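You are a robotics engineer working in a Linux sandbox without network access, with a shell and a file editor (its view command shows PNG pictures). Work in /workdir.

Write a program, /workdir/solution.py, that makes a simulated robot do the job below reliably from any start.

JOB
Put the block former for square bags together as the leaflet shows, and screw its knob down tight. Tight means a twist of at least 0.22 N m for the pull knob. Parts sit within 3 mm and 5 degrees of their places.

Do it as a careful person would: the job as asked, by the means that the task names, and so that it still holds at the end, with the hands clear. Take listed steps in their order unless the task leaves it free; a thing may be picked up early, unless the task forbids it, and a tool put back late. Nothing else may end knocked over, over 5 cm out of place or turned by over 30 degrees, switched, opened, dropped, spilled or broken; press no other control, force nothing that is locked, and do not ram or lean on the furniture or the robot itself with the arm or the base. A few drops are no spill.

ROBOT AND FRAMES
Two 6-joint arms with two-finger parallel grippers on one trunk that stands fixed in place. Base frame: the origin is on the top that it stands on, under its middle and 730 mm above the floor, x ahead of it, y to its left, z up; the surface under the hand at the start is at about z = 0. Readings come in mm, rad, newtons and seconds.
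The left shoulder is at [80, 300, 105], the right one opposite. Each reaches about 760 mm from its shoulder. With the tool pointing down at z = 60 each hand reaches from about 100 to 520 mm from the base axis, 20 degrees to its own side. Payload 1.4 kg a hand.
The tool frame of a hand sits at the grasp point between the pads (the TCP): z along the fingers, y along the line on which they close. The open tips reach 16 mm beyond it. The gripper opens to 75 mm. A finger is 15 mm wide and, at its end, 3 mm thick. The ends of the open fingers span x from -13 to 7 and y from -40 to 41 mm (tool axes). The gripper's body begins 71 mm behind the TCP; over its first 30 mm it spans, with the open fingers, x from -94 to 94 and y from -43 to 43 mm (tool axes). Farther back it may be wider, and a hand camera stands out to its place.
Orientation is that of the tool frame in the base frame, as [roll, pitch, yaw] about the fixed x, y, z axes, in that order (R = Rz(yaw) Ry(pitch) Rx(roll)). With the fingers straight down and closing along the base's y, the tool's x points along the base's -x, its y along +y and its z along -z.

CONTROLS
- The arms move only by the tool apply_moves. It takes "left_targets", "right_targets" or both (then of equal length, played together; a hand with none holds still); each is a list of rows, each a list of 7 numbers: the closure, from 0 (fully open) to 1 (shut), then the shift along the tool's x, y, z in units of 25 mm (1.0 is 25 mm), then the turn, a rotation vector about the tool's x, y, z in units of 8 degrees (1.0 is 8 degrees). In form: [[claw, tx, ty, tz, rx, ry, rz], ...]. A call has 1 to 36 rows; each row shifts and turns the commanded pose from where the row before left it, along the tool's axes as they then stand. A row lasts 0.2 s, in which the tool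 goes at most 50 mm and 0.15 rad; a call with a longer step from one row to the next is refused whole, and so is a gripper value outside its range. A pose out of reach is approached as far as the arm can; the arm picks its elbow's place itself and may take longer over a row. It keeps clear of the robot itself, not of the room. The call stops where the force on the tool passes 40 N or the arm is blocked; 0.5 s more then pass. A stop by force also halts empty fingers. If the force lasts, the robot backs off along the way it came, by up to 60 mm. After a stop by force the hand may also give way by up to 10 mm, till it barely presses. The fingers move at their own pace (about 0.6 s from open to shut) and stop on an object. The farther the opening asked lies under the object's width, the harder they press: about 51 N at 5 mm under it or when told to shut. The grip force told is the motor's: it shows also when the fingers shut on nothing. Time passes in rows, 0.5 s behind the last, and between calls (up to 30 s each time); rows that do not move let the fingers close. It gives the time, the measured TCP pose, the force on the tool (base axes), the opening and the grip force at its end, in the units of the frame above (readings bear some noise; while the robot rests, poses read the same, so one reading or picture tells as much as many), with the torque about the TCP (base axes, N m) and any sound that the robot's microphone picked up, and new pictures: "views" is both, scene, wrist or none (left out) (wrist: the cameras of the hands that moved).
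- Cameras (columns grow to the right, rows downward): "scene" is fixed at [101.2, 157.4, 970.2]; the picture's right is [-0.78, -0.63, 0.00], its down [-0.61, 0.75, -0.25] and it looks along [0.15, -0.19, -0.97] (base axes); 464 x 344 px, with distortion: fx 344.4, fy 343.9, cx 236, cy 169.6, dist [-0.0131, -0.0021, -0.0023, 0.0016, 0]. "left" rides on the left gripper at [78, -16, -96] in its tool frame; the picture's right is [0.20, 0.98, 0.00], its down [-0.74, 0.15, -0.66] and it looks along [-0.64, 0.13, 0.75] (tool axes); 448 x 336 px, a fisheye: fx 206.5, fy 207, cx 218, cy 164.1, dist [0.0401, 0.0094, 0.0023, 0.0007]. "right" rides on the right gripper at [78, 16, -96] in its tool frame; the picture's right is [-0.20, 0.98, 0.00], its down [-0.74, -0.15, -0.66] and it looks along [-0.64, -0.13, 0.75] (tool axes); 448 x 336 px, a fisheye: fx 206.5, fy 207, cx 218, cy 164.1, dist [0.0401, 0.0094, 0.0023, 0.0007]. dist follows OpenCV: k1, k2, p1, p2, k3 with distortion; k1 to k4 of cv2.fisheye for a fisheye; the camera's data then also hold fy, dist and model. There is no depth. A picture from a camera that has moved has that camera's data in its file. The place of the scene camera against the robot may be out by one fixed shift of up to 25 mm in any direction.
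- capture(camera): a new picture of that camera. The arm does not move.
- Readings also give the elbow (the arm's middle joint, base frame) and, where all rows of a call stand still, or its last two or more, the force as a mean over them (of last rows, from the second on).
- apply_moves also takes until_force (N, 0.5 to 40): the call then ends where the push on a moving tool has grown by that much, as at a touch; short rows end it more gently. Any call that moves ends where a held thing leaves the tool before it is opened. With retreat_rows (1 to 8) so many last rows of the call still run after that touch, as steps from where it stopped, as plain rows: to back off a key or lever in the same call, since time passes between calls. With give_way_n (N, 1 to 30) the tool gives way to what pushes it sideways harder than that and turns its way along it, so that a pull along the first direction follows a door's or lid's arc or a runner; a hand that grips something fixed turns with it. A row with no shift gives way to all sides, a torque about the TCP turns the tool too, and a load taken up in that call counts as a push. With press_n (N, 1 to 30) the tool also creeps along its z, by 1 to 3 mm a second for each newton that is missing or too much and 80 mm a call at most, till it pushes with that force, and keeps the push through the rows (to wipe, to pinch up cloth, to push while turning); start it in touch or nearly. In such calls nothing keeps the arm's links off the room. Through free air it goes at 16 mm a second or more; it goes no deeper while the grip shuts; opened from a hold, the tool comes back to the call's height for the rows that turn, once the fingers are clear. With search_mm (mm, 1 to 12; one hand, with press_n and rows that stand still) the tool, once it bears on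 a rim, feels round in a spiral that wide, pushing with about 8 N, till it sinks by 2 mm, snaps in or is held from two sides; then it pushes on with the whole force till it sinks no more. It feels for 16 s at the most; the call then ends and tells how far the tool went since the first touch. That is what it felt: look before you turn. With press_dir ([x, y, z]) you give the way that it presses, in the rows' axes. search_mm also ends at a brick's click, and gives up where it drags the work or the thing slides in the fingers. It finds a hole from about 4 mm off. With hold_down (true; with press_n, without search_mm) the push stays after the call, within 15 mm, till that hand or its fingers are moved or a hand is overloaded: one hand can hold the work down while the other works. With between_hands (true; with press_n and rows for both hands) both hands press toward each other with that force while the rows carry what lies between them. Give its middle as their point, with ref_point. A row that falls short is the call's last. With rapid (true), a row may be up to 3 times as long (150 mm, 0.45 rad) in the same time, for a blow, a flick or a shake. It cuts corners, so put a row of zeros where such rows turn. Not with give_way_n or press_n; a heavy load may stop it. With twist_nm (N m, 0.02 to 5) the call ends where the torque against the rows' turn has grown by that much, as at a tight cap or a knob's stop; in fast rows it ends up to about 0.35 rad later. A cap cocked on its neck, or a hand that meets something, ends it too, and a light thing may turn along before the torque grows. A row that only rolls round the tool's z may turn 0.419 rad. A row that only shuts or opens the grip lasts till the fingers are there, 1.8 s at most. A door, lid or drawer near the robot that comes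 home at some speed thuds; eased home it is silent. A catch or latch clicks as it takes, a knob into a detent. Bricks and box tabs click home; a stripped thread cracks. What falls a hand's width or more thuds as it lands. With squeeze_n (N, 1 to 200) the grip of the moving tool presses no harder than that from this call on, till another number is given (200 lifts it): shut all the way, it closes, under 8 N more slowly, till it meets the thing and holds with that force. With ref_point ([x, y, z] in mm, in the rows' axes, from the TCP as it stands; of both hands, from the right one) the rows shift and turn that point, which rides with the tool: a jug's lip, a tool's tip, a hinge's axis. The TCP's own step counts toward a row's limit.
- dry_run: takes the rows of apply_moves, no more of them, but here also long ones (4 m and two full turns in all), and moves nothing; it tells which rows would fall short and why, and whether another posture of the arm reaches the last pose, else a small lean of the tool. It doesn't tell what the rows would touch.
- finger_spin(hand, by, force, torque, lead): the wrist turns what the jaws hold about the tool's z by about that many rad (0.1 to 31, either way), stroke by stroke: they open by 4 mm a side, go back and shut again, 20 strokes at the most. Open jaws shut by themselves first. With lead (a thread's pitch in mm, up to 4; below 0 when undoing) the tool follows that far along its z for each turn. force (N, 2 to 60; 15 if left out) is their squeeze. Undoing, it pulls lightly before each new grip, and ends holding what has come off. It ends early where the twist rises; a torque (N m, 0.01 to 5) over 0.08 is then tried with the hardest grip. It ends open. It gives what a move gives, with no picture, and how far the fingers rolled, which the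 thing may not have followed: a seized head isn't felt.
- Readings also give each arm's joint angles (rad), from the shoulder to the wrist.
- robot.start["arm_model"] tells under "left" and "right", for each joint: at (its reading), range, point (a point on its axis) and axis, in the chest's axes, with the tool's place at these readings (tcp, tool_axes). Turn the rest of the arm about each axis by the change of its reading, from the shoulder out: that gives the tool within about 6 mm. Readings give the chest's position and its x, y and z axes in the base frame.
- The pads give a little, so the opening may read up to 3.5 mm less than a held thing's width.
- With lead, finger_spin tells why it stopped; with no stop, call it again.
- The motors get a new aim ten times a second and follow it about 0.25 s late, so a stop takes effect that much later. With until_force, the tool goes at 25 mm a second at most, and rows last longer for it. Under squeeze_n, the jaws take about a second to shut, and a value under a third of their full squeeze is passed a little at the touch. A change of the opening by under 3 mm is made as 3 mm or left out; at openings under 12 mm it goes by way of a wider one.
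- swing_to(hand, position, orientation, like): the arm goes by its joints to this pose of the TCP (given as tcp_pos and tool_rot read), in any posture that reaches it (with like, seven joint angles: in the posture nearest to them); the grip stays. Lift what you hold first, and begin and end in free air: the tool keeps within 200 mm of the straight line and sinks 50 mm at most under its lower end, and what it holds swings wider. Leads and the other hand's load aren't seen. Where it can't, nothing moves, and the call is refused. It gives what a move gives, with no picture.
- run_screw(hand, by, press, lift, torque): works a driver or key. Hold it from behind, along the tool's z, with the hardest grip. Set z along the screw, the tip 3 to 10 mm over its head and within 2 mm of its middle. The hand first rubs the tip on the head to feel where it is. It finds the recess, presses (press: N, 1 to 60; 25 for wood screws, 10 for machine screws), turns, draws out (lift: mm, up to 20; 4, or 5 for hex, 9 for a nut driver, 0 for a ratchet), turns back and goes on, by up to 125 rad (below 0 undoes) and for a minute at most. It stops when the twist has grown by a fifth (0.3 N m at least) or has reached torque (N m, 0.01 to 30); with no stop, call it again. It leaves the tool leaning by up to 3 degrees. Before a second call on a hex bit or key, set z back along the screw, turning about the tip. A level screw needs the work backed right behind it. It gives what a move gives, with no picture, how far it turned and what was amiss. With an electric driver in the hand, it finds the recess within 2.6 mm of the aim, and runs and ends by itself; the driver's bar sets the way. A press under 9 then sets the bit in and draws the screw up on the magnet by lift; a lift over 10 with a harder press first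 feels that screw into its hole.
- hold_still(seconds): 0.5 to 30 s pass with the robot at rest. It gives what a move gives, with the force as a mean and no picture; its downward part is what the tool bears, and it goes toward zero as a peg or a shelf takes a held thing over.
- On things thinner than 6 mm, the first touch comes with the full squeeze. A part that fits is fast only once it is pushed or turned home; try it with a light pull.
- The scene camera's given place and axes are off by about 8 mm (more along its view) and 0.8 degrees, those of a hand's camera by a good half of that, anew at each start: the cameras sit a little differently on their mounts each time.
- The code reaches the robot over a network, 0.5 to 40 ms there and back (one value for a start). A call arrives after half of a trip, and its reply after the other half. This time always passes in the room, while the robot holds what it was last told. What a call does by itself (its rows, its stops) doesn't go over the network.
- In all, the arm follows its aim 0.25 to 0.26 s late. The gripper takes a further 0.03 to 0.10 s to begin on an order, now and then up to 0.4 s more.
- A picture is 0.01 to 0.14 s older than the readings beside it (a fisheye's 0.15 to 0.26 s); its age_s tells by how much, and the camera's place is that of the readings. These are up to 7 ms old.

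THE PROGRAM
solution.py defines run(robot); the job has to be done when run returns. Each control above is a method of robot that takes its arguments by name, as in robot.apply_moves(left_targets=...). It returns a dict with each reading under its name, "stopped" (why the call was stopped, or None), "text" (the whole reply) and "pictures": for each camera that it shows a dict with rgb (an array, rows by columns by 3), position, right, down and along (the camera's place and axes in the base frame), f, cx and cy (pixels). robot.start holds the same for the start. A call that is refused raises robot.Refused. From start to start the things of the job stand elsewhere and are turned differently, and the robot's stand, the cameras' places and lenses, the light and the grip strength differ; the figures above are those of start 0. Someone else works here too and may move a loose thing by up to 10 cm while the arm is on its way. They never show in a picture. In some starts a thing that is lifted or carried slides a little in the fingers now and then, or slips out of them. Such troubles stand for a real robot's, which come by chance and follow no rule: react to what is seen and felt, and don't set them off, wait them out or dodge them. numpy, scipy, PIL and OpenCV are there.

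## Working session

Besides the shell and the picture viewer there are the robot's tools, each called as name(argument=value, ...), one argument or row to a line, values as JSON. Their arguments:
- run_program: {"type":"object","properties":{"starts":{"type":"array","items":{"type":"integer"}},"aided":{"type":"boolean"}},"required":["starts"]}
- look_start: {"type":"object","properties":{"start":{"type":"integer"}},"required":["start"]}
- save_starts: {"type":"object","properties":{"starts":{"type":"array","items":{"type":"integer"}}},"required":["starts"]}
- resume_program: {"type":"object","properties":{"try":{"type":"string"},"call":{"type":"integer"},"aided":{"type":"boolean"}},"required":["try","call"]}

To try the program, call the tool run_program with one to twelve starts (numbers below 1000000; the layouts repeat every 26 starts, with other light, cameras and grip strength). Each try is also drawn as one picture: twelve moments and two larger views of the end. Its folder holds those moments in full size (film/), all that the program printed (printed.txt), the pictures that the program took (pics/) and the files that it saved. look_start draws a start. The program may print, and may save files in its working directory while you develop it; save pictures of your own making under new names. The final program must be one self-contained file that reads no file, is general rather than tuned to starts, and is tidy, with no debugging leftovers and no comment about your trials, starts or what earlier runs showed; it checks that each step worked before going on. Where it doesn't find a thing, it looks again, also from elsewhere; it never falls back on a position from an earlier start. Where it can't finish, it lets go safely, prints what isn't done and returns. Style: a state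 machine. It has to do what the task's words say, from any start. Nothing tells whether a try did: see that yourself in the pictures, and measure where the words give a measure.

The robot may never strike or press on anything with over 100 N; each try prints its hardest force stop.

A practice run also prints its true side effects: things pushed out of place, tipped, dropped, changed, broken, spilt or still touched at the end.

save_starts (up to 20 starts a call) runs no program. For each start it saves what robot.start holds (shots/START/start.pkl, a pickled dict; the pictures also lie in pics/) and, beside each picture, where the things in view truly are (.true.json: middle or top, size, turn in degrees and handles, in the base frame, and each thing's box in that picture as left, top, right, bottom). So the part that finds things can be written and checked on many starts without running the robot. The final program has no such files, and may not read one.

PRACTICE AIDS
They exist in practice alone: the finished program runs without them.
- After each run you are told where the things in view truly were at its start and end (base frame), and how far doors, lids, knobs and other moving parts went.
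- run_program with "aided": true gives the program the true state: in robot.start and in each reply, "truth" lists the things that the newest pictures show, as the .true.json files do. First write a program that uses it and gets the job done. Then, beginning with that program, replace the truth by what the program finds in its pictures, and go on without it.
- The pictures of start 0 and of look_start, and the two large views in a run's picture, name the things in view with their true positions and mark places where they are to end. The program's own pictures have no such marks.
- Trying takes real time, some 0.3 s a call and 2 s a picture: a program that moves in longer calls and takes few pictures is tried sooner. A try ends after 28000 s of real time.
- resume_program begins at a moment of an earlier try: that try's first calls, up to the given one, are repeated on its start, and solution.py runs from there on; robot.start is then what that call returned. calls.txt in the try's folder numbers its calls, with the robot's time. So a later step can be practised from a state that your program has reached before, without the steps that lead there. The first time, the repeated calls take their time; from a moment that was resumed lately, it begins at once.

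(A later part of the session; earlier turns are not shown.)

```bash
cd /workdir && cat src/g_scene.py
```

```text
# ----------------------------------------------------------------------------
# What is on the table, as the hand cameras show it
# ----------------------------------------------------------------------------
ON_TABLE = spread_of((0, 0, 0.1), (0.05, 0.05, 0))
IN_HAND = spread_of((2.0, 0.5, 2.0), (0.7, 2.0, 0.7))
TABLE_CELLS = np.stack(np.meshgrid(np.arange(-100, 900, 10.0), np.arange(-800, 800, 10.0), 0.0, indexing='ij'), -1)[:, :, 0]
CLUTTER_HEIGHT = 42.0


def doubt_on_table(mm, degrees):
    return ON_TABLE + spread_of((mm, mm, 0), (0, 0, degrees))


def both(matrix):
    return np.kron(np.eye(2), matrix)


def footprint_gap(shape, frame, points):
    """How far, seen from above, points lie outside a shape's bounding box."""
    local = carry(inverse(frame), points * (1, 1, 0) + UP * carry(frame, shape.centre)[2])
    return np.linalg.norm(np.maximum(np.maximum(shape.low - local, local - shape.high), 0), axis=-1)


class Part:
    """A part whose pose is kept in the base frame, or in the tool frame of the arm that holds it."""

    def __init__(self, kind, frame):
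        self.kind, self.shape, self.frame = kind, SHAPES[kind], frame
        self.holder, self.seat = None, None
        self.trust, self.nearest, self.sight = 0, np.inf, None

    def correct(self, step):
        self.frame = pose(self.frame[:3, 3] + step[:3], rotation(step[3:]) @ self.frame[:3, :3])

    def where(self):
        return self.frame if self.holder is None else self.holder.tool() @ self.frame

    def middle(self):
        return carry(self.where(), self.shape.centre)


class Sight(Picture):
    """A picture from a hand camera, with the arm's joints at that moment."""

    def __init__(self, arm, data):
        super().__init__(data, arm.cast)
        self.arm, self.joints, self.tried = arm, arm.joints, set()
        self.hand = hand_shape(round(arm.opening * 2) / 2)
        self.hand_depth = self.depth_map([self.own_hand()])
        self.open_view = self.usable & (cv2.dilate(np.isfinite(self.hand_depth).astype(np.uint8), np.ones((5, 5))) == 0)

    def camera(self):
        return self.arm.tool(self.joints) @ self.arm.mount()

    def own_hand(self):
        return self.hand, inverse(self.arm.mount())

    def frame_of(self, part):
        if part.holder is self.arm:
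            return inverse(self.arm.mount()) @ part.frame
        return inverse(self.camera()) @ part.where()

    def camera_slopes(self):
        """How the camera moves, in its own axes, with each of the arm's errors."""
        camera, errors, slopes = self.camera(), self.arm.errors, []
        for index in range(len(errors)):
            errors[index] += 1e-4
            slopes.append(step_between(camera, self.camera()) / 1e-4)
            errors[index] -= 1e-4
        return np.array(slopes).T

    def slopes(self, frame, camera_slopes, part=None, in_hand=False):
        """How a thing seen at this pose moves, in its own axes, with all that the filter estimates."""
        slopes = np.zeros((6, len(self.arm.rig.belief.spread)))
        moved = np.vstack([camera_slopes[:3] + np.cross(camera_slopes[3:].T, frame[:3, 3]).T, camera_slopes[3:]])
        used = MOUNT if in_hand else slice(None)
        slopes[:, self.arm.slot[used]] = -(both(frame[:3, :3].T) @ moved)[:, used]
        if part is not None:
            slopes[:, part.slot] = both(part.frame[:3, :3].T)
        return slopes

    def overlay(self, kind, frame, hidden, reach):
        """Slide a part's silhouette over its colour: best score, its pixel shift, and the share in view."""
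        window, depth = self.silhouette(SHAPES[kind], frame, reach + 4)
        body = np.isfinite(depth)
        if body.sum() < 12:
            return 0.0, np.zeros(2), 0.0
        ring = (cv2.dilate(body.astype(np.uint8), np.ones((7, 7))) > 0) & ~body
        if kind == 'sole':
            body[body] = carry(inverse(frame), self.pixel_rays[window][body] * depth[body, None])[:, 2] < PLATE_HEIGHT + 1
        body = cv2.erode(body.astype(np.uint8), np.ones((3, 3))) > 0
        shown = self.usable[window] & (hidden[window] > np.where(np.isfinite(depth), depth, depth.min()) - 2)
        own, table = self.shares[kind][window], self.shares['table'][window]
        scores = sum(cv2.matchTemplate(np.pad(gain * shown, reach).astype(np.float32), mask.astype(np.float32), cv2.TM_CCORR)
                     for gain, mask in ((1.25 * own - 0.75 * table - 0.25, body), (-0.6 * own, ring)))
        row, column = np.unravel_index(scores.argmax(), scores.shape)
        return scores.max(), np.array([column, row]) - reach, (body & shown).sum()

    def locate(self, kind, guesses, spread, others, tries=1, slide=True):
        """The best match for a part, starting from those of the guessed poses that fit its colour best."""
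        shape = SHAPES[kind]
        hidden = np.minimum(self.hand_depth, self.depth_map(others, self.window(shape, guesses[0], 60)))
        starts = []
        for guess in guesses:
            moves = np.vstack([edge_slopes(self, guess, shape.centre[None], normal[None])[0] for normal in np.eye(2)])
            doubt = moves @ spread @ moves.T
            reach = int(min(40, 3 * np.sqrt(np.trace(doubt))))
            score, moved, _ = self.overlay(kind, guess, hidden, reach * (slide and reach > 2))
            starts.append((score, guess, guess @ nudge(spread @ moves.T @ np.linalg.solve(doubt, moved))))
        starts.sort(key=lambda start: -start[0])
        reaches = (5, 3, 2, 2) if reach > 2 else (3, 2, 2)
        best = None
        for _, guess, start in starts[:tries]:
            match = Match(self, shape, guess, spread, start, others + [self.own_hand()], reaches)
            score, _, match.area = self.overlay(kind, match.frame, hidden, 0)
            match.colour = score / max(match.area, 1)
            match.merit = match.support + 0.5 * match.colour - 0.002 * match.surprise
            if best is None or match.merit > best.merit:
                best = match
        return best


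class Scene:
    def __init__(self, rig):
        self.rig, self.belief = rig, rig.belief
        self.parts, self.seated, self.sights, self.leaflet = [], {}, [], None
        self.bare = np.zeros(TABLE_CELLS.shape[:2], bool)
        self.cluttered = ~self.bare
        overview = rig.robot.start['pictures']['scene']
        self.overview = Picture(overview, colour_cast(overview['rgb']))

    def bodies(self, sight, without=None):
        """All known things but one, in the frame of a camera."""
        bodies = [(part.shape, sight.frame_of(part)) for part in self.parts if part is not without]
        if self.leaflet is not None:
            bodies.append((LEAFLET, inverse(sight.camera()) @ self.leaflet))
        other = sight.arm.other
        return bodies + [(hand_shape(round(other.opening)), inverse(sight.camera()) @ other.tool())]

    def loose(self, kind=None):
        return [part for part in self.parts if not part.holder and not part.seat and kind in (None, part.kind)]

    def look(self, arm, search=False):
        sight = Sight(arm, arm.picture())
        self.study(sight, search)
        return sight

    def take(self, part, arm):
        """The jaws have shut on a part, which squares it up between them."""
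        frame = inverse(arm.tool()) @ part.frame
        nearest = frame[:3, np.abs(frame[1, :3]).argmax()]
        square = np.cross(nearest * np.sign(nearest[1]), (0, 1, 0))
        frame = pose(matrix=rotation(square)) @ frame
        part.frame = shift(y=-carry(frame, part.shape.centre)[1]) @ frame
        self.seated.pop(part.seat, None)
        part.holder, part.seat, arm.load = arm, None, part
        self.belief.fade(part.slot, 0, 1.5 * IN_HAND)

    def let_go(self, arm, seat=None):
        """The part in the hand now stands on the table, or in the named seat."""
        part, arm.load = arm.load, None
        frame = part.where()
        part.holder, part.seat, part.nearest = None, seat, np.inf
        part.frame = upright(frame[0, 3], frame[1, 3], yaw_of(frame), SEATS[seat].place[2, 3] if seat else 0.0)
        self.belief.fade(part.slot, 0, doubt_on_table(6, 4))
        if seat:
            self.seated[seat] = part

    def jostle(self, mm, degrees):
        """The former may have been pushed as a whole, and its parts within their play."""
        self.belief.fade(self.seated['sole'].slot, 1, doubt_on_table(mm, degrees))
        for name, seat in SEATS.items():
            if name in self.seated and seat.anchor:
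                part, anchor = self.seated[name], self.seated[seat.anchor]
                slopes = np.eye(6)
                slopes[:3, 3:] = np.cross(np.eye(3), part.frame[:3, 3] - anchor.frame[:3, 3]).T
                play = spread_of(seat.play[:3], (0.15, 0.15, seat.play[3]))
                self.belief.tie(part.slot, anchor.slot, slopes, both(part.frame[:3, :3]) * play)

    def map_table(self):
        """Where no picture shows the bare table or a known part, something else may be lying."""
        for sight in [self.overview] + self.sights:
            pixels = sight.project(carry(inverse(sight.camera()), TABLE_CELLS))
            self.bare |= sight.inside(pixels) & (sight.look_up(sight.shares['table'], pixels) > 0.7)
        for part in self.loose():
            self.bare |= footprint_gap(part.shape, part.frame, TABLE_CELLS) < 25
        patches = cv2.morphologyEx(np.uint8(~self.bare), cv2.MORPH_OPEN, np.ones((5, 5)))
        self.cluttered = cv2.dilate(patches, np.ones((7, 7))) > 0

    def clutter_at(self, points):
        cells = np.round((points[..., :2] - TABLE_CELLS[0, 0, :2]) / 10).astype(int)
        cells = np.clip(cells, 0, np.array(self.cluttered.shape) - 1)
        return self.cluttered[cells[..., 0], cells[..., 1]]

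    def measure_mount(self, sight):
        """The outline of the fingers tells how the camera sits on the hand."""
        for _ in range(2):
            hand, guess = sight.own_hand()
            slopes = sight.slopes(guess, sight.camera_slopes(), in_hand=True)
            spread = self.belief.foresee(slopes)
            starts = [shift(x, y) @ guess for x in (-4, 0, 4) for y in (-4, 0, 4)]
            match = max((Match(sight, hand, guess, spread, start, [], (6, 4, 2, 2)) for start in starts),
                        key=lambda match: match.support)
            if match.support > 0.8:
                self.belief.update(slopes, match.information, match.pull)
                sight.hand_depth = sight.depth_map([sight.own_hand()])
                return True
        return False

    def settle_drift(self, sight):
        """The small errors that the arm's model leaves change as the arm moves on."""
        arm = sight.arm
        keep = np.exp(-0.02 - length(sight.joints - arm.looked_from) / 0.6)
        self.belief.fade(arm.slot[DRIFT], keep, ARM_DOUBT[DRIFT] * np.sqrt(1 - keep ** 2))
        arm.errors[DRIFT] *= keep
        arm.looked_from = sight.joints

    def study(self, sight, search=True):
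        """Follow the known parts in a picture, then look in it for others."""
        self.settle_drift(sight)
        camera_slopes = sight.camera_slopes()
        for part in sorted(self.parts, key=lambda part: length(sight.frame_of(part)[:3, 3])):
            if part.holder in (None, sight.arm):
                self.follow(sight, part, camera_slopes)
        while search and self.search(sight, camera_slopes):
            pass

    def follow(self, sight, part, camera_slopes):
        guess, others = sight.frame_of(part), self.bodies(sight, part)
        points = carry(guess, part.shape.points[::4])
        shown = sight.inside(sight.project(points)) & (hit_distance(points, others + [sight.own_hand()], -1) > 1)
        loose = part.holder is None and part.seat is None
        if shown.mean() < (0.45 if loose else 0.1):
            return
        slopes = sight.slopes(guess, camera_slopes, part, part.holder is not None)
        if part.holder:
            match = self.match_in_hand(sight, part, slopes, others)
        else:
            match = sight.locate(part.kind, [guess], self.belief.foresee(slopes), others)
        if match.support > 0.55 and match.colour > 0.3 and match.surprise < 40:
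            self.belief.update(slopes, match.information, match.pull_toward(guess))
            part.trust, part.sight = min(part.trust + 1, 3), sight
            part.match = match
        elif loose and match.area > 60 and match.colour < -0.1:
            part.trust -= 2
            if part.trust < 0 or match.range < 330:
                self.parts.remove(part)

    def match_in_hand(self, sight, part, slopes, others):
        """A held part may have slid or swung between the pads."""
        to_camera, best = inverse(sight.arm.mount()), None
        down = sight.arm.tool()[:3, :3].T @ -UP * (1, 0, 1)
        across = np.cross(down, (0, 1, 0))
        for drops, sides, swings, doubt in (((0, 3, 6, 10), (0,), (0,), 1), ((-4, 0, 5, 10, 16), (-6, 0, 6), range(-24, 25, 8), 4)):
            self.belief.fade(part.slot, 1, doubt * IN_HAND)
            guesses = [to_camera @ pose(drop * down + side * across) @ turn(y=swing * DEG) @ part.frame
                       for drop, side, swing in itertools.product(drops, sides, swings)]
            best = sight.locate(part.kind, guesses, self.belief.foresee(slopes), others, tries=4 * doubt, slide=False)
            if best.support > 0.62:
                break
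        return best

    def search(self, sight, camera_slopes):
        """Add the part that best explains a patch of colour which no known part accounts for."""
        sure = [(part.shape, sight.frame_of(part)) for part in self.parts
                if part.holder or part.seat or (part.sight is sight and part.nearest < 1.3 * part.match.range)]
        explained = cv2.dilate(np.isfinite(sight.depth_map(sure)).astype(np.uint8), np.ones((5, 5))) > 0
        found = []
        for kind in SHAPES:
            mask = ((sight.shares[kind] > 0.5) & sight.open_view & ~explained).astype(np.uint8)
            _, _, stats, centres = cv2.connectedComponentsWithStats(cv2.morphologyEx(mask, cv2.MORPH_OPEN, np.ones((3, 3))))
            for area, centre in zip(stats[1:, cv2.CC_STAT_AREA], centres[1:]):
                key = kind, area, tuple(centre.round())
                if area > 30 and key not in sight.tried:
                    match = self.explain(sight, kind, area, centre, camera_slopes)
                    found += [(match.merit * match.area ** 0.2, kind, match, key)] if match else []
                    if not match:
                        sight.tried.add(key)
        if not found:
            return False
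        _, kind, match, key = max(found, key=lambda entry: entry[0])
        sight.tried.add(key)
        self.admit(sight, kind, match, camera_slopes)
        return True

    def explain(self, sight, kind, area, pixel, camera_slopes):
        """The match of a part standing where a patch of its colour is seen, if it is a convincing one."""
        camera, shape = sight.camera(), SHAPES[kind]
        ray = camera[:3, :3] @ sight.rays(pixel)
        spot = camera[:3, 3] + ray * ((PLATE_HEIGHT if kind == 'sole' else shape.centre[2]) - camera[2, 3]) / min(ray[2], -0.01)
        if not self.could_stand_at(spot):
            return None
        yaws = np.arange(0, SYMMETRY[kind] - 0.01, 15 * DEG)
        guesses = [inverse(camera) @ upright(spot[0], spot[1], yaw) for yaw in yaws]
        seeming = np.isfinite(sight.silhouette(shape, guesses[0], 0)[1]).sum()
        if not 0.25 * seeming < area < 3 * seeming:
            return None
        others = [(part.shape, sight.frame_of(part)) for part in self.parts
                  if part.sight is sight and length((part.middle() - spot)[:2]) > 40]
        seen = self.belief.foresee(sight.slopes(guesses[0], camera_slopes))
        spread = np.diag(np.r_[0, 0, seen[2, 2], np.full(2, np.trace(seen[3:5, 3:5]) / 2), 0] + doubt_on_table(25, 10) ** 2)
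        match = sight.locate(kind, guesses, spread, others, tries=5)
        whole = sight.inside(sight.project(carry(match.frame, shape.points))).mean()
        around = camera @ match.frame
        foot = at_height(rectangle(shape.low[0] - 10, shape.high[0] + 10, shape.low[1] - 10, shape.high[1] + 10), 0)
        foot = np.vstack([np.linspace(a, b, 6) for a, b in loop(foot)])
        foot = carry(match.frame, foot)
        table, paper = [np.nansum(sight.look_up(sight.shares[name], sight.project(foot))) for name in ('table', 'sole')]
        convincing = match.support > 0.62 and match.colour > 0.5 and whole > 0.75 and table > max(5, 1.5 * paper)
        return match if convincing and self.could_stand_at(around[:3, 3]) else None

    def could_stand_at(self, spot):
        robot = [(0, 0)] + [arm.chain.base[:2] for arm in self.rig.arms]
        behind = self.leaflet is not None and (np.abs(carry(inverse(self.leaflet), spot)[:2]) < (195, 80)).all()
        return (-80 < spot[0] < 820 and abs(spot[1]) < 750 and not behind
                and min(length(spot[:2] - point) for point in robot) > 75)

    def admit(self, sight, kind, match, camera_slopes):
        """Enter a newly matched part, unless one that was seen from nearer stands in its place."""
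        seen = sight.camera() @ match.frame
        part = Part(kind, upright(seen[0, 3], seen[1, 3], yaw_of(seen)))
        rivals = [other for other in self.parts if length((other.middle() - part.middle())[:2]) < 30]
        if any(other.holder or other.seat or other.nearest < 0.9 * match.range for other in rivals):
            return
        same = [other for other in rivals if other.kind == kind]
        before = same[0].frame if same else part.frame
        if same:
            same[0].frame, part = part.frame, same[0]
            self.belief.fade(part.slot, 0, doubt_on_table(30, 15))
        else:
            self.belief.enrol(part, doubt_on_table(30, 15))
        self.parts = [other for other in self.parts if other not in rivals] + [part]
        guess = sight.frame_of(part)
        self.belief.update(sight.slopes(guess, camera_slopes, part), match.information, match.pull_toward(guess))
        part.frame = most_like(kind, part.frame, before)
        part.trust, part.nearest, part.sight, part.match = 1, match.range, sight, match

    def find_leaflet(self):
        """Search for the pose at which the leaflet's outline has paper inside and table outside."""
        rounds = [(35, 12 * DEG, 35), (12, 4 * DEG, 20), (4, 1.3 * DEG, 10)]
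        for step, angle, gap in rounds[0 if self.leaflet is None else 1:]:
            if self.leaflet is None:
                axes = np.arange(200, 900, step), np.arange(-700, 700, step), np.arange(-np.pi, np.pi, angle)
            else:
                axes = [middle + size * np.arange(-4, 5) for middle, size in
                        zip((*self.leaflet[:2, 3], yaw_of(self.leaflet)), (step, step, angle))]
            poses = np.stack(np.meshgrid(*axes), -1).reshape(-1, 3)
            scores = np.concatenate([self.leaflet_scores(batch, gap) for batch in np.array_split(poses, len(poses) // 700)])
            self.leaflet = upright(*poses[scores.argmax()])

    def leaflet_scores(self, poses, gap):
        slope = (LEAFLET_RIDGE - LEAFLET_FRONT) / length(LEAFLET_RIDGE - LEAFLET_FRONT)
        across, back = np.eye(3)[:2]
        pairs = [(LEAFLET_FRONT + x * across, slope, -back) for x in np.linspace(-170, 170, 7)]
        for side in (across, -across):
            pairs += [(LEAFLET_FRONT + LEAFLET_HALF * side + distance * way, -side, side)
                      for way, distance in ((slope, 50), (slope, 110), (slope, 170), (back, 60), (back, 140))]
        face = [LEAFLET_FRONT + x * across + up * slope for x in np.linspace(-175, 175, 8) for up in (45, 80, 165, 200)]
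        groups = [[edge + gap * inward for edge, inward, _ in pairs], [edge + gap * out for edge, _, out in pairs], face,
                  [LEAFLET_FRONT + x * across + up * slope for x, up in LEAFLET_YELLOW]]
        points = np.vstack(groups) @ about(2, poses[:, 2]).transpose(0, 2, 1) + (poses * (1, 1, 0))[:, None]
        scores = 0
        for sight in [self.overview] + self.sights:
            camera = sight.camera()
            pixels = sight.project(carry(inverse(camera), points))
            inside, outside, printed, spots = np.split(pixels, np.cumsum([len(group) for group in groups[:3]]), 1)
            paper, table = sight.shares['sole'] + sight.shares['knob'], sight.shares['table']
            scores += np.nansum(np.minimum(sight.look_up(paper, inside), sight.look_up(table, outside)), 1)
            scores -= np.nansum(sight.look_up(table, inside), 1) + np.nansum(sight.look_up(table, printed), 1)
            yellow = cv2.dilate(sight.shares['cover'], np.ones((round(0.3 * gap + 3) * 2 + 1,) * 2))
            found = np.nan_to_num(sight.look_up(yellow, spots) - 0.5).sum(1)
            toward = camera[:3, 3] - points[:, -1]
            facing = (toward * (about(2, poses[:, 2]) @ np.cross(across, slope))).sum(1) / np.linalg.norm(toward, axis=1)
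            scores += 8 * (facing > 0.15) * found
        return scores
```

```bash
cd /workdir && cat src/h_room.py src/i_planner.py
```

```text
# ----------------------------------------------------------------------------
# Keeping clear of things, and finding a way between them
# ----------------------------------------------------------------------------
MARGIN = 22.0
JOINT_TRAVEL = np.array([350, 400, 300, 170, 170, 110])
POST = [box((-50, -50, 0), (50, 50, 110)), box((-30, -30, 0), (30, 30, 1000))]


def leaflet_planes():
    planes = LEAFLET.planes[0].copy()
    planes[:, 3] -= 12 + 35 * np.abs(planes[:, 0])
    return np.vstack([planes, (0, 0, 1, -LEAFLET_RIDGE[2] - 12)])


class Room:
    """What one arm has to keep clear of: convex bodies, the table and, if asked, the other arm."""

    def __init__(self, scene, arm, parts=None, extra=(), with_other=True):
        self.scene, self.arm = scene, arm
        parts = [part for part in scene.parts if part.holder is not arm] if parts is None else parts
        bodies = [planes @ inverse(part.where()) for part in parts for planes in part.shape.boxes]
        bodies += [box(each.chain.base - (50, 50, 0), each.chain.base + (50, 50, 150)) for each in scene.rig.arms]
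        bodies += POST + [leaflet_planes() @ inverse(scene.leaflet)] + list(extra)
        self.planes = np.array(bodies, np.float32).transpose(1, 0, 2).reshape(-1, 4)
        self.other = arm.other.balls(arm.other.joints[None], arm.other.opening) if with_other else None

    def gaps(self, centres, radii):
        """The distance of each ball from the nearest body."""
        flat = centres.reshape(-1, 3).astype(np.float32)
        gaps = (self.planes[:, :3] @ flat.T + self.planes[:, 3:]).reshape(6, -1, len(flat)).max(0).min(0)
        gaps = np.minimum(gaps, np.where(self.scene.clutter_at(flat), flat[:, 2] - CLUTTER_HEIGHT, np.inf))
        if self.other:
            gaps = np.minimum(gaps, (cdist(flat, self.other[0][0]) - self.other[1]).min(1) - 8)
        return gaps.reshape(centres.shape[:-1]) - radii

    def clearance(self, joints, opening, load=None):
        """For each set of joints: the gap to the nearest thing, and the height of the lowest point."""
        result = []
        for batch in np.array_split(joints, len(joints) // 300 + 1):
            centres, radii = self.arm.balls(batch, opening, load)
            heights = centres[..., 2] - radii
            gaps = np.minimum(self.gaps(centres, radii).min(1), heights[:, radii > 14].min(1))
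            result.append(np.stack([gaps, heights.min(1)], 1))
        return np.vstack(result)

    def route(self, goal):
        """Postures that lead to the goal, over the parts' tops if that can be done."""
        arm = self.arm
        nodes = [arm.joints, goal]
        for tool in arm.tool(arm.joints), arm.tool(goal):
            inward = (arm.chain.base - tool[:3, 3]) * (1, 1, 0) / length((arm.chain.base - tool[:3, 3])[:2])
            nodes += [arm.eased(pose(up * UP + back * inward) @ tool) for up in (40, 90, 150, 200) for back in (0, up / 2)]
        nodes += [arm.posture(bearing, radius, height, lean) for bearing in range(-80, 101, 20)
                  for radius, height, lean in ((200, 265, 30), (320, 265, 32), (200, 350, 45), (420, 270, 45))]
        nodes = np.array(nodes[:2] + [node for node in nodes[2:] if arm.chain.slack(node) > 0.03])
        for height, margin in ((STUD_TOP + 12, MARGIN), (50, MARGIN), (20, MARGIN / 2)):
            path = self.shortest_way(nodes, np.array([margin, height]))
            if path:
                return path
        raise Trouble(f'there is no free way for the {arm.side} arm')

    def shortest_way(self, nodes, wanted):
        """The wanted gap and height have to be kept, except close to the two ends, where less is there."""
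        arm = self.arm
        ends = self.clearance(nodes[:2], arm.opening, arm.load) - (1.5, 4)
        spots = arm.chain.forward(nodes[:2])[:, :3, 3]

        def free(joints):
            away = cdist(arm.chain.forward(joints)[:, :3, 3], spots)[..., None]
            needed = np.minimum(wanted, (ends + away * (0.15, 0.45)).min(1))
            return (self.clearance(joints, arm.opening, arm.load) >= needed).all(1)

        nodes = nodes[free(nodes)]
        costs, checked = cdist(nodes * JOINT_TRAVEL, nodes * JOINT_TRAVEL) + 30, set()
        while True:
            distances, previous = dijkstra(costs, indices=0, return_predecessors=True)
            if np.isinf(distances[1]):
                return None
            path = [1]
            while path[0]:
                path.insert(0, previous[path[0]])
            for edge in set(zip(path, path[1:])) - checked:
                if free(np.linspace(*nodes[list(edge)], int(costs[edge] / 14) + 2)).all():
                    checked.add(edge)
                else:
                    costs[edge] = costs[edge[::-1]] = np.inf
            if checked.issuperset(zip(path, path[1:])):
                return list(nodes[path[1:]])
# ----------------------------------------------------------------------------
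# Choosing grasps, the place to build, and places to set a part down in between
# ----------------------------------------------------------------------------
Grasp = collections.namedtuple('Grasp', 'tool width opening cost for_seat')
Move = collections.namedtuple('Move', 'part arm grasp seat spot')
RELAY_COST, BUILDING_GAP = 10.0, 42.0
LIFT, NEAR, HOVER = 15.0, 38.0, 75.0
FORMER = Shape([prism(rectangle(-HALF_LENGTH, HALF_LENGTH, -HALF_WIDTH, HALF_WIDTH), 0, STUD_TOP)])


def low_tips(lean, cant):
    """The height of the grasp point at which the open fingers' tips just clear the table."""
    return 2.0 + 16.4 * np.cos(lean * DEG) + 5.8 * abs(np.sin(lean * DEG)) + 33 * abs(np.sin(cant * DEG))


@functools.lru_cache(maxsize=None)
def grasps_for(kind):
    """Ways to hold an upright part, in its own frame; those that its symmetry repeats are left out."""
    options, shape = [], SHAPES[kind]
    if kind in ('core', 'filler', 'gusset'):
        outward = {'core': (0,), 'filler': (-2, 2), 'gusset': (2.5, 5)}[kind]
        for (heading, x), lean in itertools.product(zip((0, 180), outward), (-15, 0, 12, 24, 29, 35, 45, 55, 65)):
            options.append(((x, 0, 87), heading, lean, 0, 2 * HALF_WIDTH, abs(lean - 27) / 15, 20 < lean < 50))
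        for heading, lean in itertools.product((90, -90)[:len(outward)], (35, 45, 55, 65)):
            y = -21 * np.sign(heading) if kind == 'gusset' else 0
            options.append(((0, y, 84), heading, lean, 0, shape.high[0] - shape.low[0], 3 + lean / 15, False))
    elif kind == 'sole':
        for heading, lean in itertools.product((0, 90), (-15, 0, 12, 25, 37, 50)):
            options.append(((0, 0, 80), heading, lean, 0, 12.0, abs(lean - 20) / 20, True))
    elif kind == 'cover':
        for lean, x, cant in itertools.product((-15, 0, 10, 16, 22, 29, 36), (0, -40, 40), (0, -6, 6)):
            options.append(((x, 0, low_tips(lean, cant)), 0, lean, cant, 2 * HALF_WIDTH,
                            abs(lean - 18) / 12 + abs(x) / 20 + abs(cant), lean > 5 and x == cant == 0))
    else:
        for lean in (-20, 0, 14, 22, 30, 38):
            options.append(((0, 0, 25), 15, lean, 0, 37.0, abs(lean - 18) / 12, 10 < lean < 35))
    return [Grasp(aimed(spot, heading * DEG, lean * DEG) @ turn(x=cant * DEG), width, min(width + spare, FULL_OPENING),
                  cost + extra, for_seat)
            for spot, heading, lean, cant, width, cost, for_seat in options for spare, extra in ((26, 0), (13, 3))]


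def grasp_costs(room, kind, frames, grasps, rise=LIFT):
    """How awkward it is to hold a part (inf: it cannot be done): by pose, turn of symmetry and grasp."""
    arm = room.arm
    frames = np.reshape(frames, (-1, 1, 4, 4)) @ alike(kind)
    tools = frames[:, :, None] @ np.array([grasp.tool for grasp in grasps])
    slack = np.minimum(arm.slack(tools), arm.slack(shift(z=rise) @ tools))
    openings, gaps = np.array([grasp.opening for grasp in grasps]), np.zeros(slack.shape)
    for opening in set(openings):
        able = (slack > 0.04) & (openings == opening)
        if able.any():
            visited = [shift(z=rise) @ tools[able]] + [tools[able] @ shift(z=-back) for back in (0, NEAR, HOVER)]
            joints = np.nan_to_num(arm.solve(np.concatenate(visited)))
            gaps[able] = room.clearance(joints, opening)[:, 0].reshape(len(visited), -1).min(0)
    awkward = 25 * np.maximum(0.2 - slack, 0) + 0.5 * np.maximum(12 - gaps, 0)
    return np.where(gaps > 2.5, [grasp.cost for grasp in grasps] + awkward, np.inf)


class Planner:
    def __init__(self, scene):
        self.scene, self.arms = scene, scene.rig.arms
        self.site, self.shunned = None, collections.Counter()

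    def rooms(self, without=None, empty=False, built=False):
        """The room of each arm, with or without the loose parts and the finished former."""
        parts = [part for part in self.scene.parts if part is not without and not part.holder and not empty]
        extra = [FORMER.boxes[0] @ inverse(self.site)] if built else []
        return [Room(self.scene, arm, parts, extra, with_other=False) for arm in self.arms]

    def pick_costs(self, part, rooms=None):
        """The cost of taking a part where it stands: by arm and grasp."""
        grasps = grasps_for(part.kind)
        return np.array([grasp_costs(room, part.kind, part.frame, grasps)[0].min(0)
                         + [3 * self.shunned[part, room.arm, id(grasp)] for grasp in grasps]
                         for room in rooms or self.rooms(part)])

    @staticmethod
    def seat_costs(name, sites, rooms):
        """The cost of bringing a part into its seat: by site, arm and grasp."""
        seat, sites = SEATS[name], np.reshape(sites, (-1, 4, 4))
        grasps = grasps_for(seat.kind)
        usable = np.array([index for index, grasp in enumerate(grasps) if grasp.for_seat][::2])
        costs = np.full((len(sites), 2, len(grasps)), np.inf)
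        for side, room in enumerate(rooms):
            found = grasp_costs(room, seat.kind, sites @ seat.place, [grasps[index] for index in usable], seat.slide + 12)
            costs[:, side, usable] = costs[:, side, usable + 1] = found.min(1)
        return costs

    @staticmethod
    def pairing(picks, seats):
        """The ways to share out parts among seats, and the cost of each way by site."""
        ways = list(itertools.permutations(range(len(picks)), len(seats)))
        totals = [sum(np.minimum((picks[index] + seat).min((1, 2)), seat.min((1, 2)) + RELAY_COST)
                      for index, seat in zip(way, seats)) for way in ways]
        return ways, np.array(totals)

    @staticmethod
    def site_gaps(sites, part):
        """How far a part stays from the former at each site."""
        outline = carry(part.frame, part.shape.points[::6])
        return np.array([footprint_gap(FORMER, site, outline).min() for site in sites])

    def choose_site(self):
        """Where to build: both hands can work there, and few parts have to be set down on the way."""
        sites = np.array([upright(x, y, yaw * DEG) for x in range(150, 380, 25) for y in range(-100, 101, 25)
                          for yaw in range(45, 136, 15)
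                          if all(230 < length((x, y, 0) - arm.chain.base) < 430 for arm in self.arms)])
        rooms = self.rooms(empty=True)
        outlines = FORMER.skeleton @ sites[:, :3, :3].transpose(0, 2, 1) + sites[:, None, :3, 3]
        gaps = rooms[0].gaps(outlines + 50 * UP, 0).min(1)
        sites, totals = sites[gaps > 45], 0.1 * np.maximum(110 - gaps[gaps > 45], 0)
        for kind in SHAPES:
            parts = self.scene.loose(kind)
            seats = [self.seat_costs(name, sites, rooms) for name in self.free_seats(kind)]
            picks = [self.pick_costs(part, rooms) for part in parts]
            totals += self.pairing(picks, seats[:len(parts)])[1].min(0) if parts else seats[0].min((1, 2))
            for part in parts if kind != 'sole' else ():
                gaps = self.site_gaps(sites, part)
                totals += RELAY_COST * (gaps < BUILDING_GAP + 6) + 0.05 * np.maximum(80 - gaps, 0)
        if not np.isfinite(totals).any():
            raise Trouble('there is no room to build the former')
        self.site = sites[totals.argmin()]

    def in_the_way(self):
        """Loose parts that stand too near the site, or that the finished former would shut in."""
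        rooms = self.rooms(empty=True, built=True)
        gaps = [(part, self.site_gaps([self.site], part)[0]) for part in self.scene.loose() if part.kind != 'sole']
        return [part for part, gap in gaps
                if gap < BUILDING_GAP or gap < 160 and np.isinf(self.pick_costs(part, rooms).min())]

    def free_spots(self, part, room):
        """Upright poses on the bare table, away from the site and from other things."""
        spots = np.array([(x, y, 0.0) for x in range(110, 520, 40) for y in range(-460, 461, 40)])
        size = length(part.shape.high[:2])
        gaps = np.minimum(room.gaps(spots + 8 * UP, size), footprint_gap(FORMER, self.site, spots) - size - BUILDING_GAP + 15)
        around = spots[:, None] + np.array(at_height(circle(size + 10, 8), 0))
        spots = spots[(gaps > 28) & ~self.scene.clutter_at(around).any(1)]
        return np.array([upright(x, y, yaw) for x, y, _ in spots for yaw in np.arange(0, SYMMETRY[part.kind] - 0.01, 30 * DEG)])

    def relay(self, part, picks, seats):
        """A move to a free spot from which the part can go into its seat, or at least toward the middle."""
        rooms, grasps = self.rooms(part, built=True), grasps_for(part.kind)
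        frames = self.free_spots(part, rooms[0])
        if not (len(frames) and np.isfinite(picks).any() and np.isfinite(seats).any()):
            return None

        def through(costs):
            choices = [(side, index) for side in (0, 1) for index in np.argsort(costs[side])[:6]
                       if np.isfinite(costs[side, index])]
            return choices, np.array([grasp_costs(rooms[side], part.kind, frames, [grasps[index]]).min((1, 2))
                                      + costs[side, index] for side, index in choices])

        (choices, first), (_, second) = through(picks), through(seats)
        travel = cdist(frames[:, :2, 3], [part.frame[:2, 3], self.site[:2, 3]]) @ (1 / 300, 1 / 100)
        totals = first + np.minimum(second.min(0), seats.min() + 3 * RELAY_COST) + travel
        choice, spot = np.unravel_index(totals.argmin(), totals.shape)
        side, index = choices[choice]
        return Move(part, self.arms[side], grasps[index], None, frames[spot]) if np.isfinite(totals.min()) else None

    def free_seats(self, kind):
        return [name for name, seat in SEATS.items() if seat.kind == kind and name not in self.scene.seated]

    def move_aside(self, part):
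        seats = [self.seat_costs(name, self.site, self.rooms(empty=True))[0] for name in self.free_seats(part.kind)]
        return self.relay(part, self.pick_costs(part), np.min(seats, 0)) if seats else None

    def next_move(self, kind):
        """The best move toward seating a part of this kind."""
        for part in self.in_the_way():
            move = self.move_aside(part)
            if move:
                return move
        parts, names = self.scene.loose(kind), self.free_seats(kind)
        picks = [self.pick_costs(part) for part in parts]
        seats = [self.seat_costs(name, self.site, self.rooms(parts[0] if kind == 'sole' else None)) for name in names]
        ways, totals = self.pairing(picks, seats[:len(parts)])
        pairs = [(picks[index] + seat[0], parts[index], picks[index], seat[0], name)
                 for index, seat, name in zip(ways[totals.argmin()], seats, names)]
        for costs, part, pick, seat, name in sorted(pairs, key=lambda pair: pair[0].min()):
            if costs.min() < seat.min() + 1.5 * RELAY_COST:
                side, index = np.unravel_index(costs.argmin(), costs.shape)
                return Move(part, self.arms[side], grasps_for(kind)[index], name, None)
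            move = self.relay(part, pick, seat)
            if move:
                return move
        for neighbour in sorted(self.scene.loose(), key=lambda other: length(other.middle() - parts[0].middle()))[1:3]:
            move = self.move_aside(neighbour)
            if move:
                return move
        raise Trouble(f'the {kind} cannot be taken')
```

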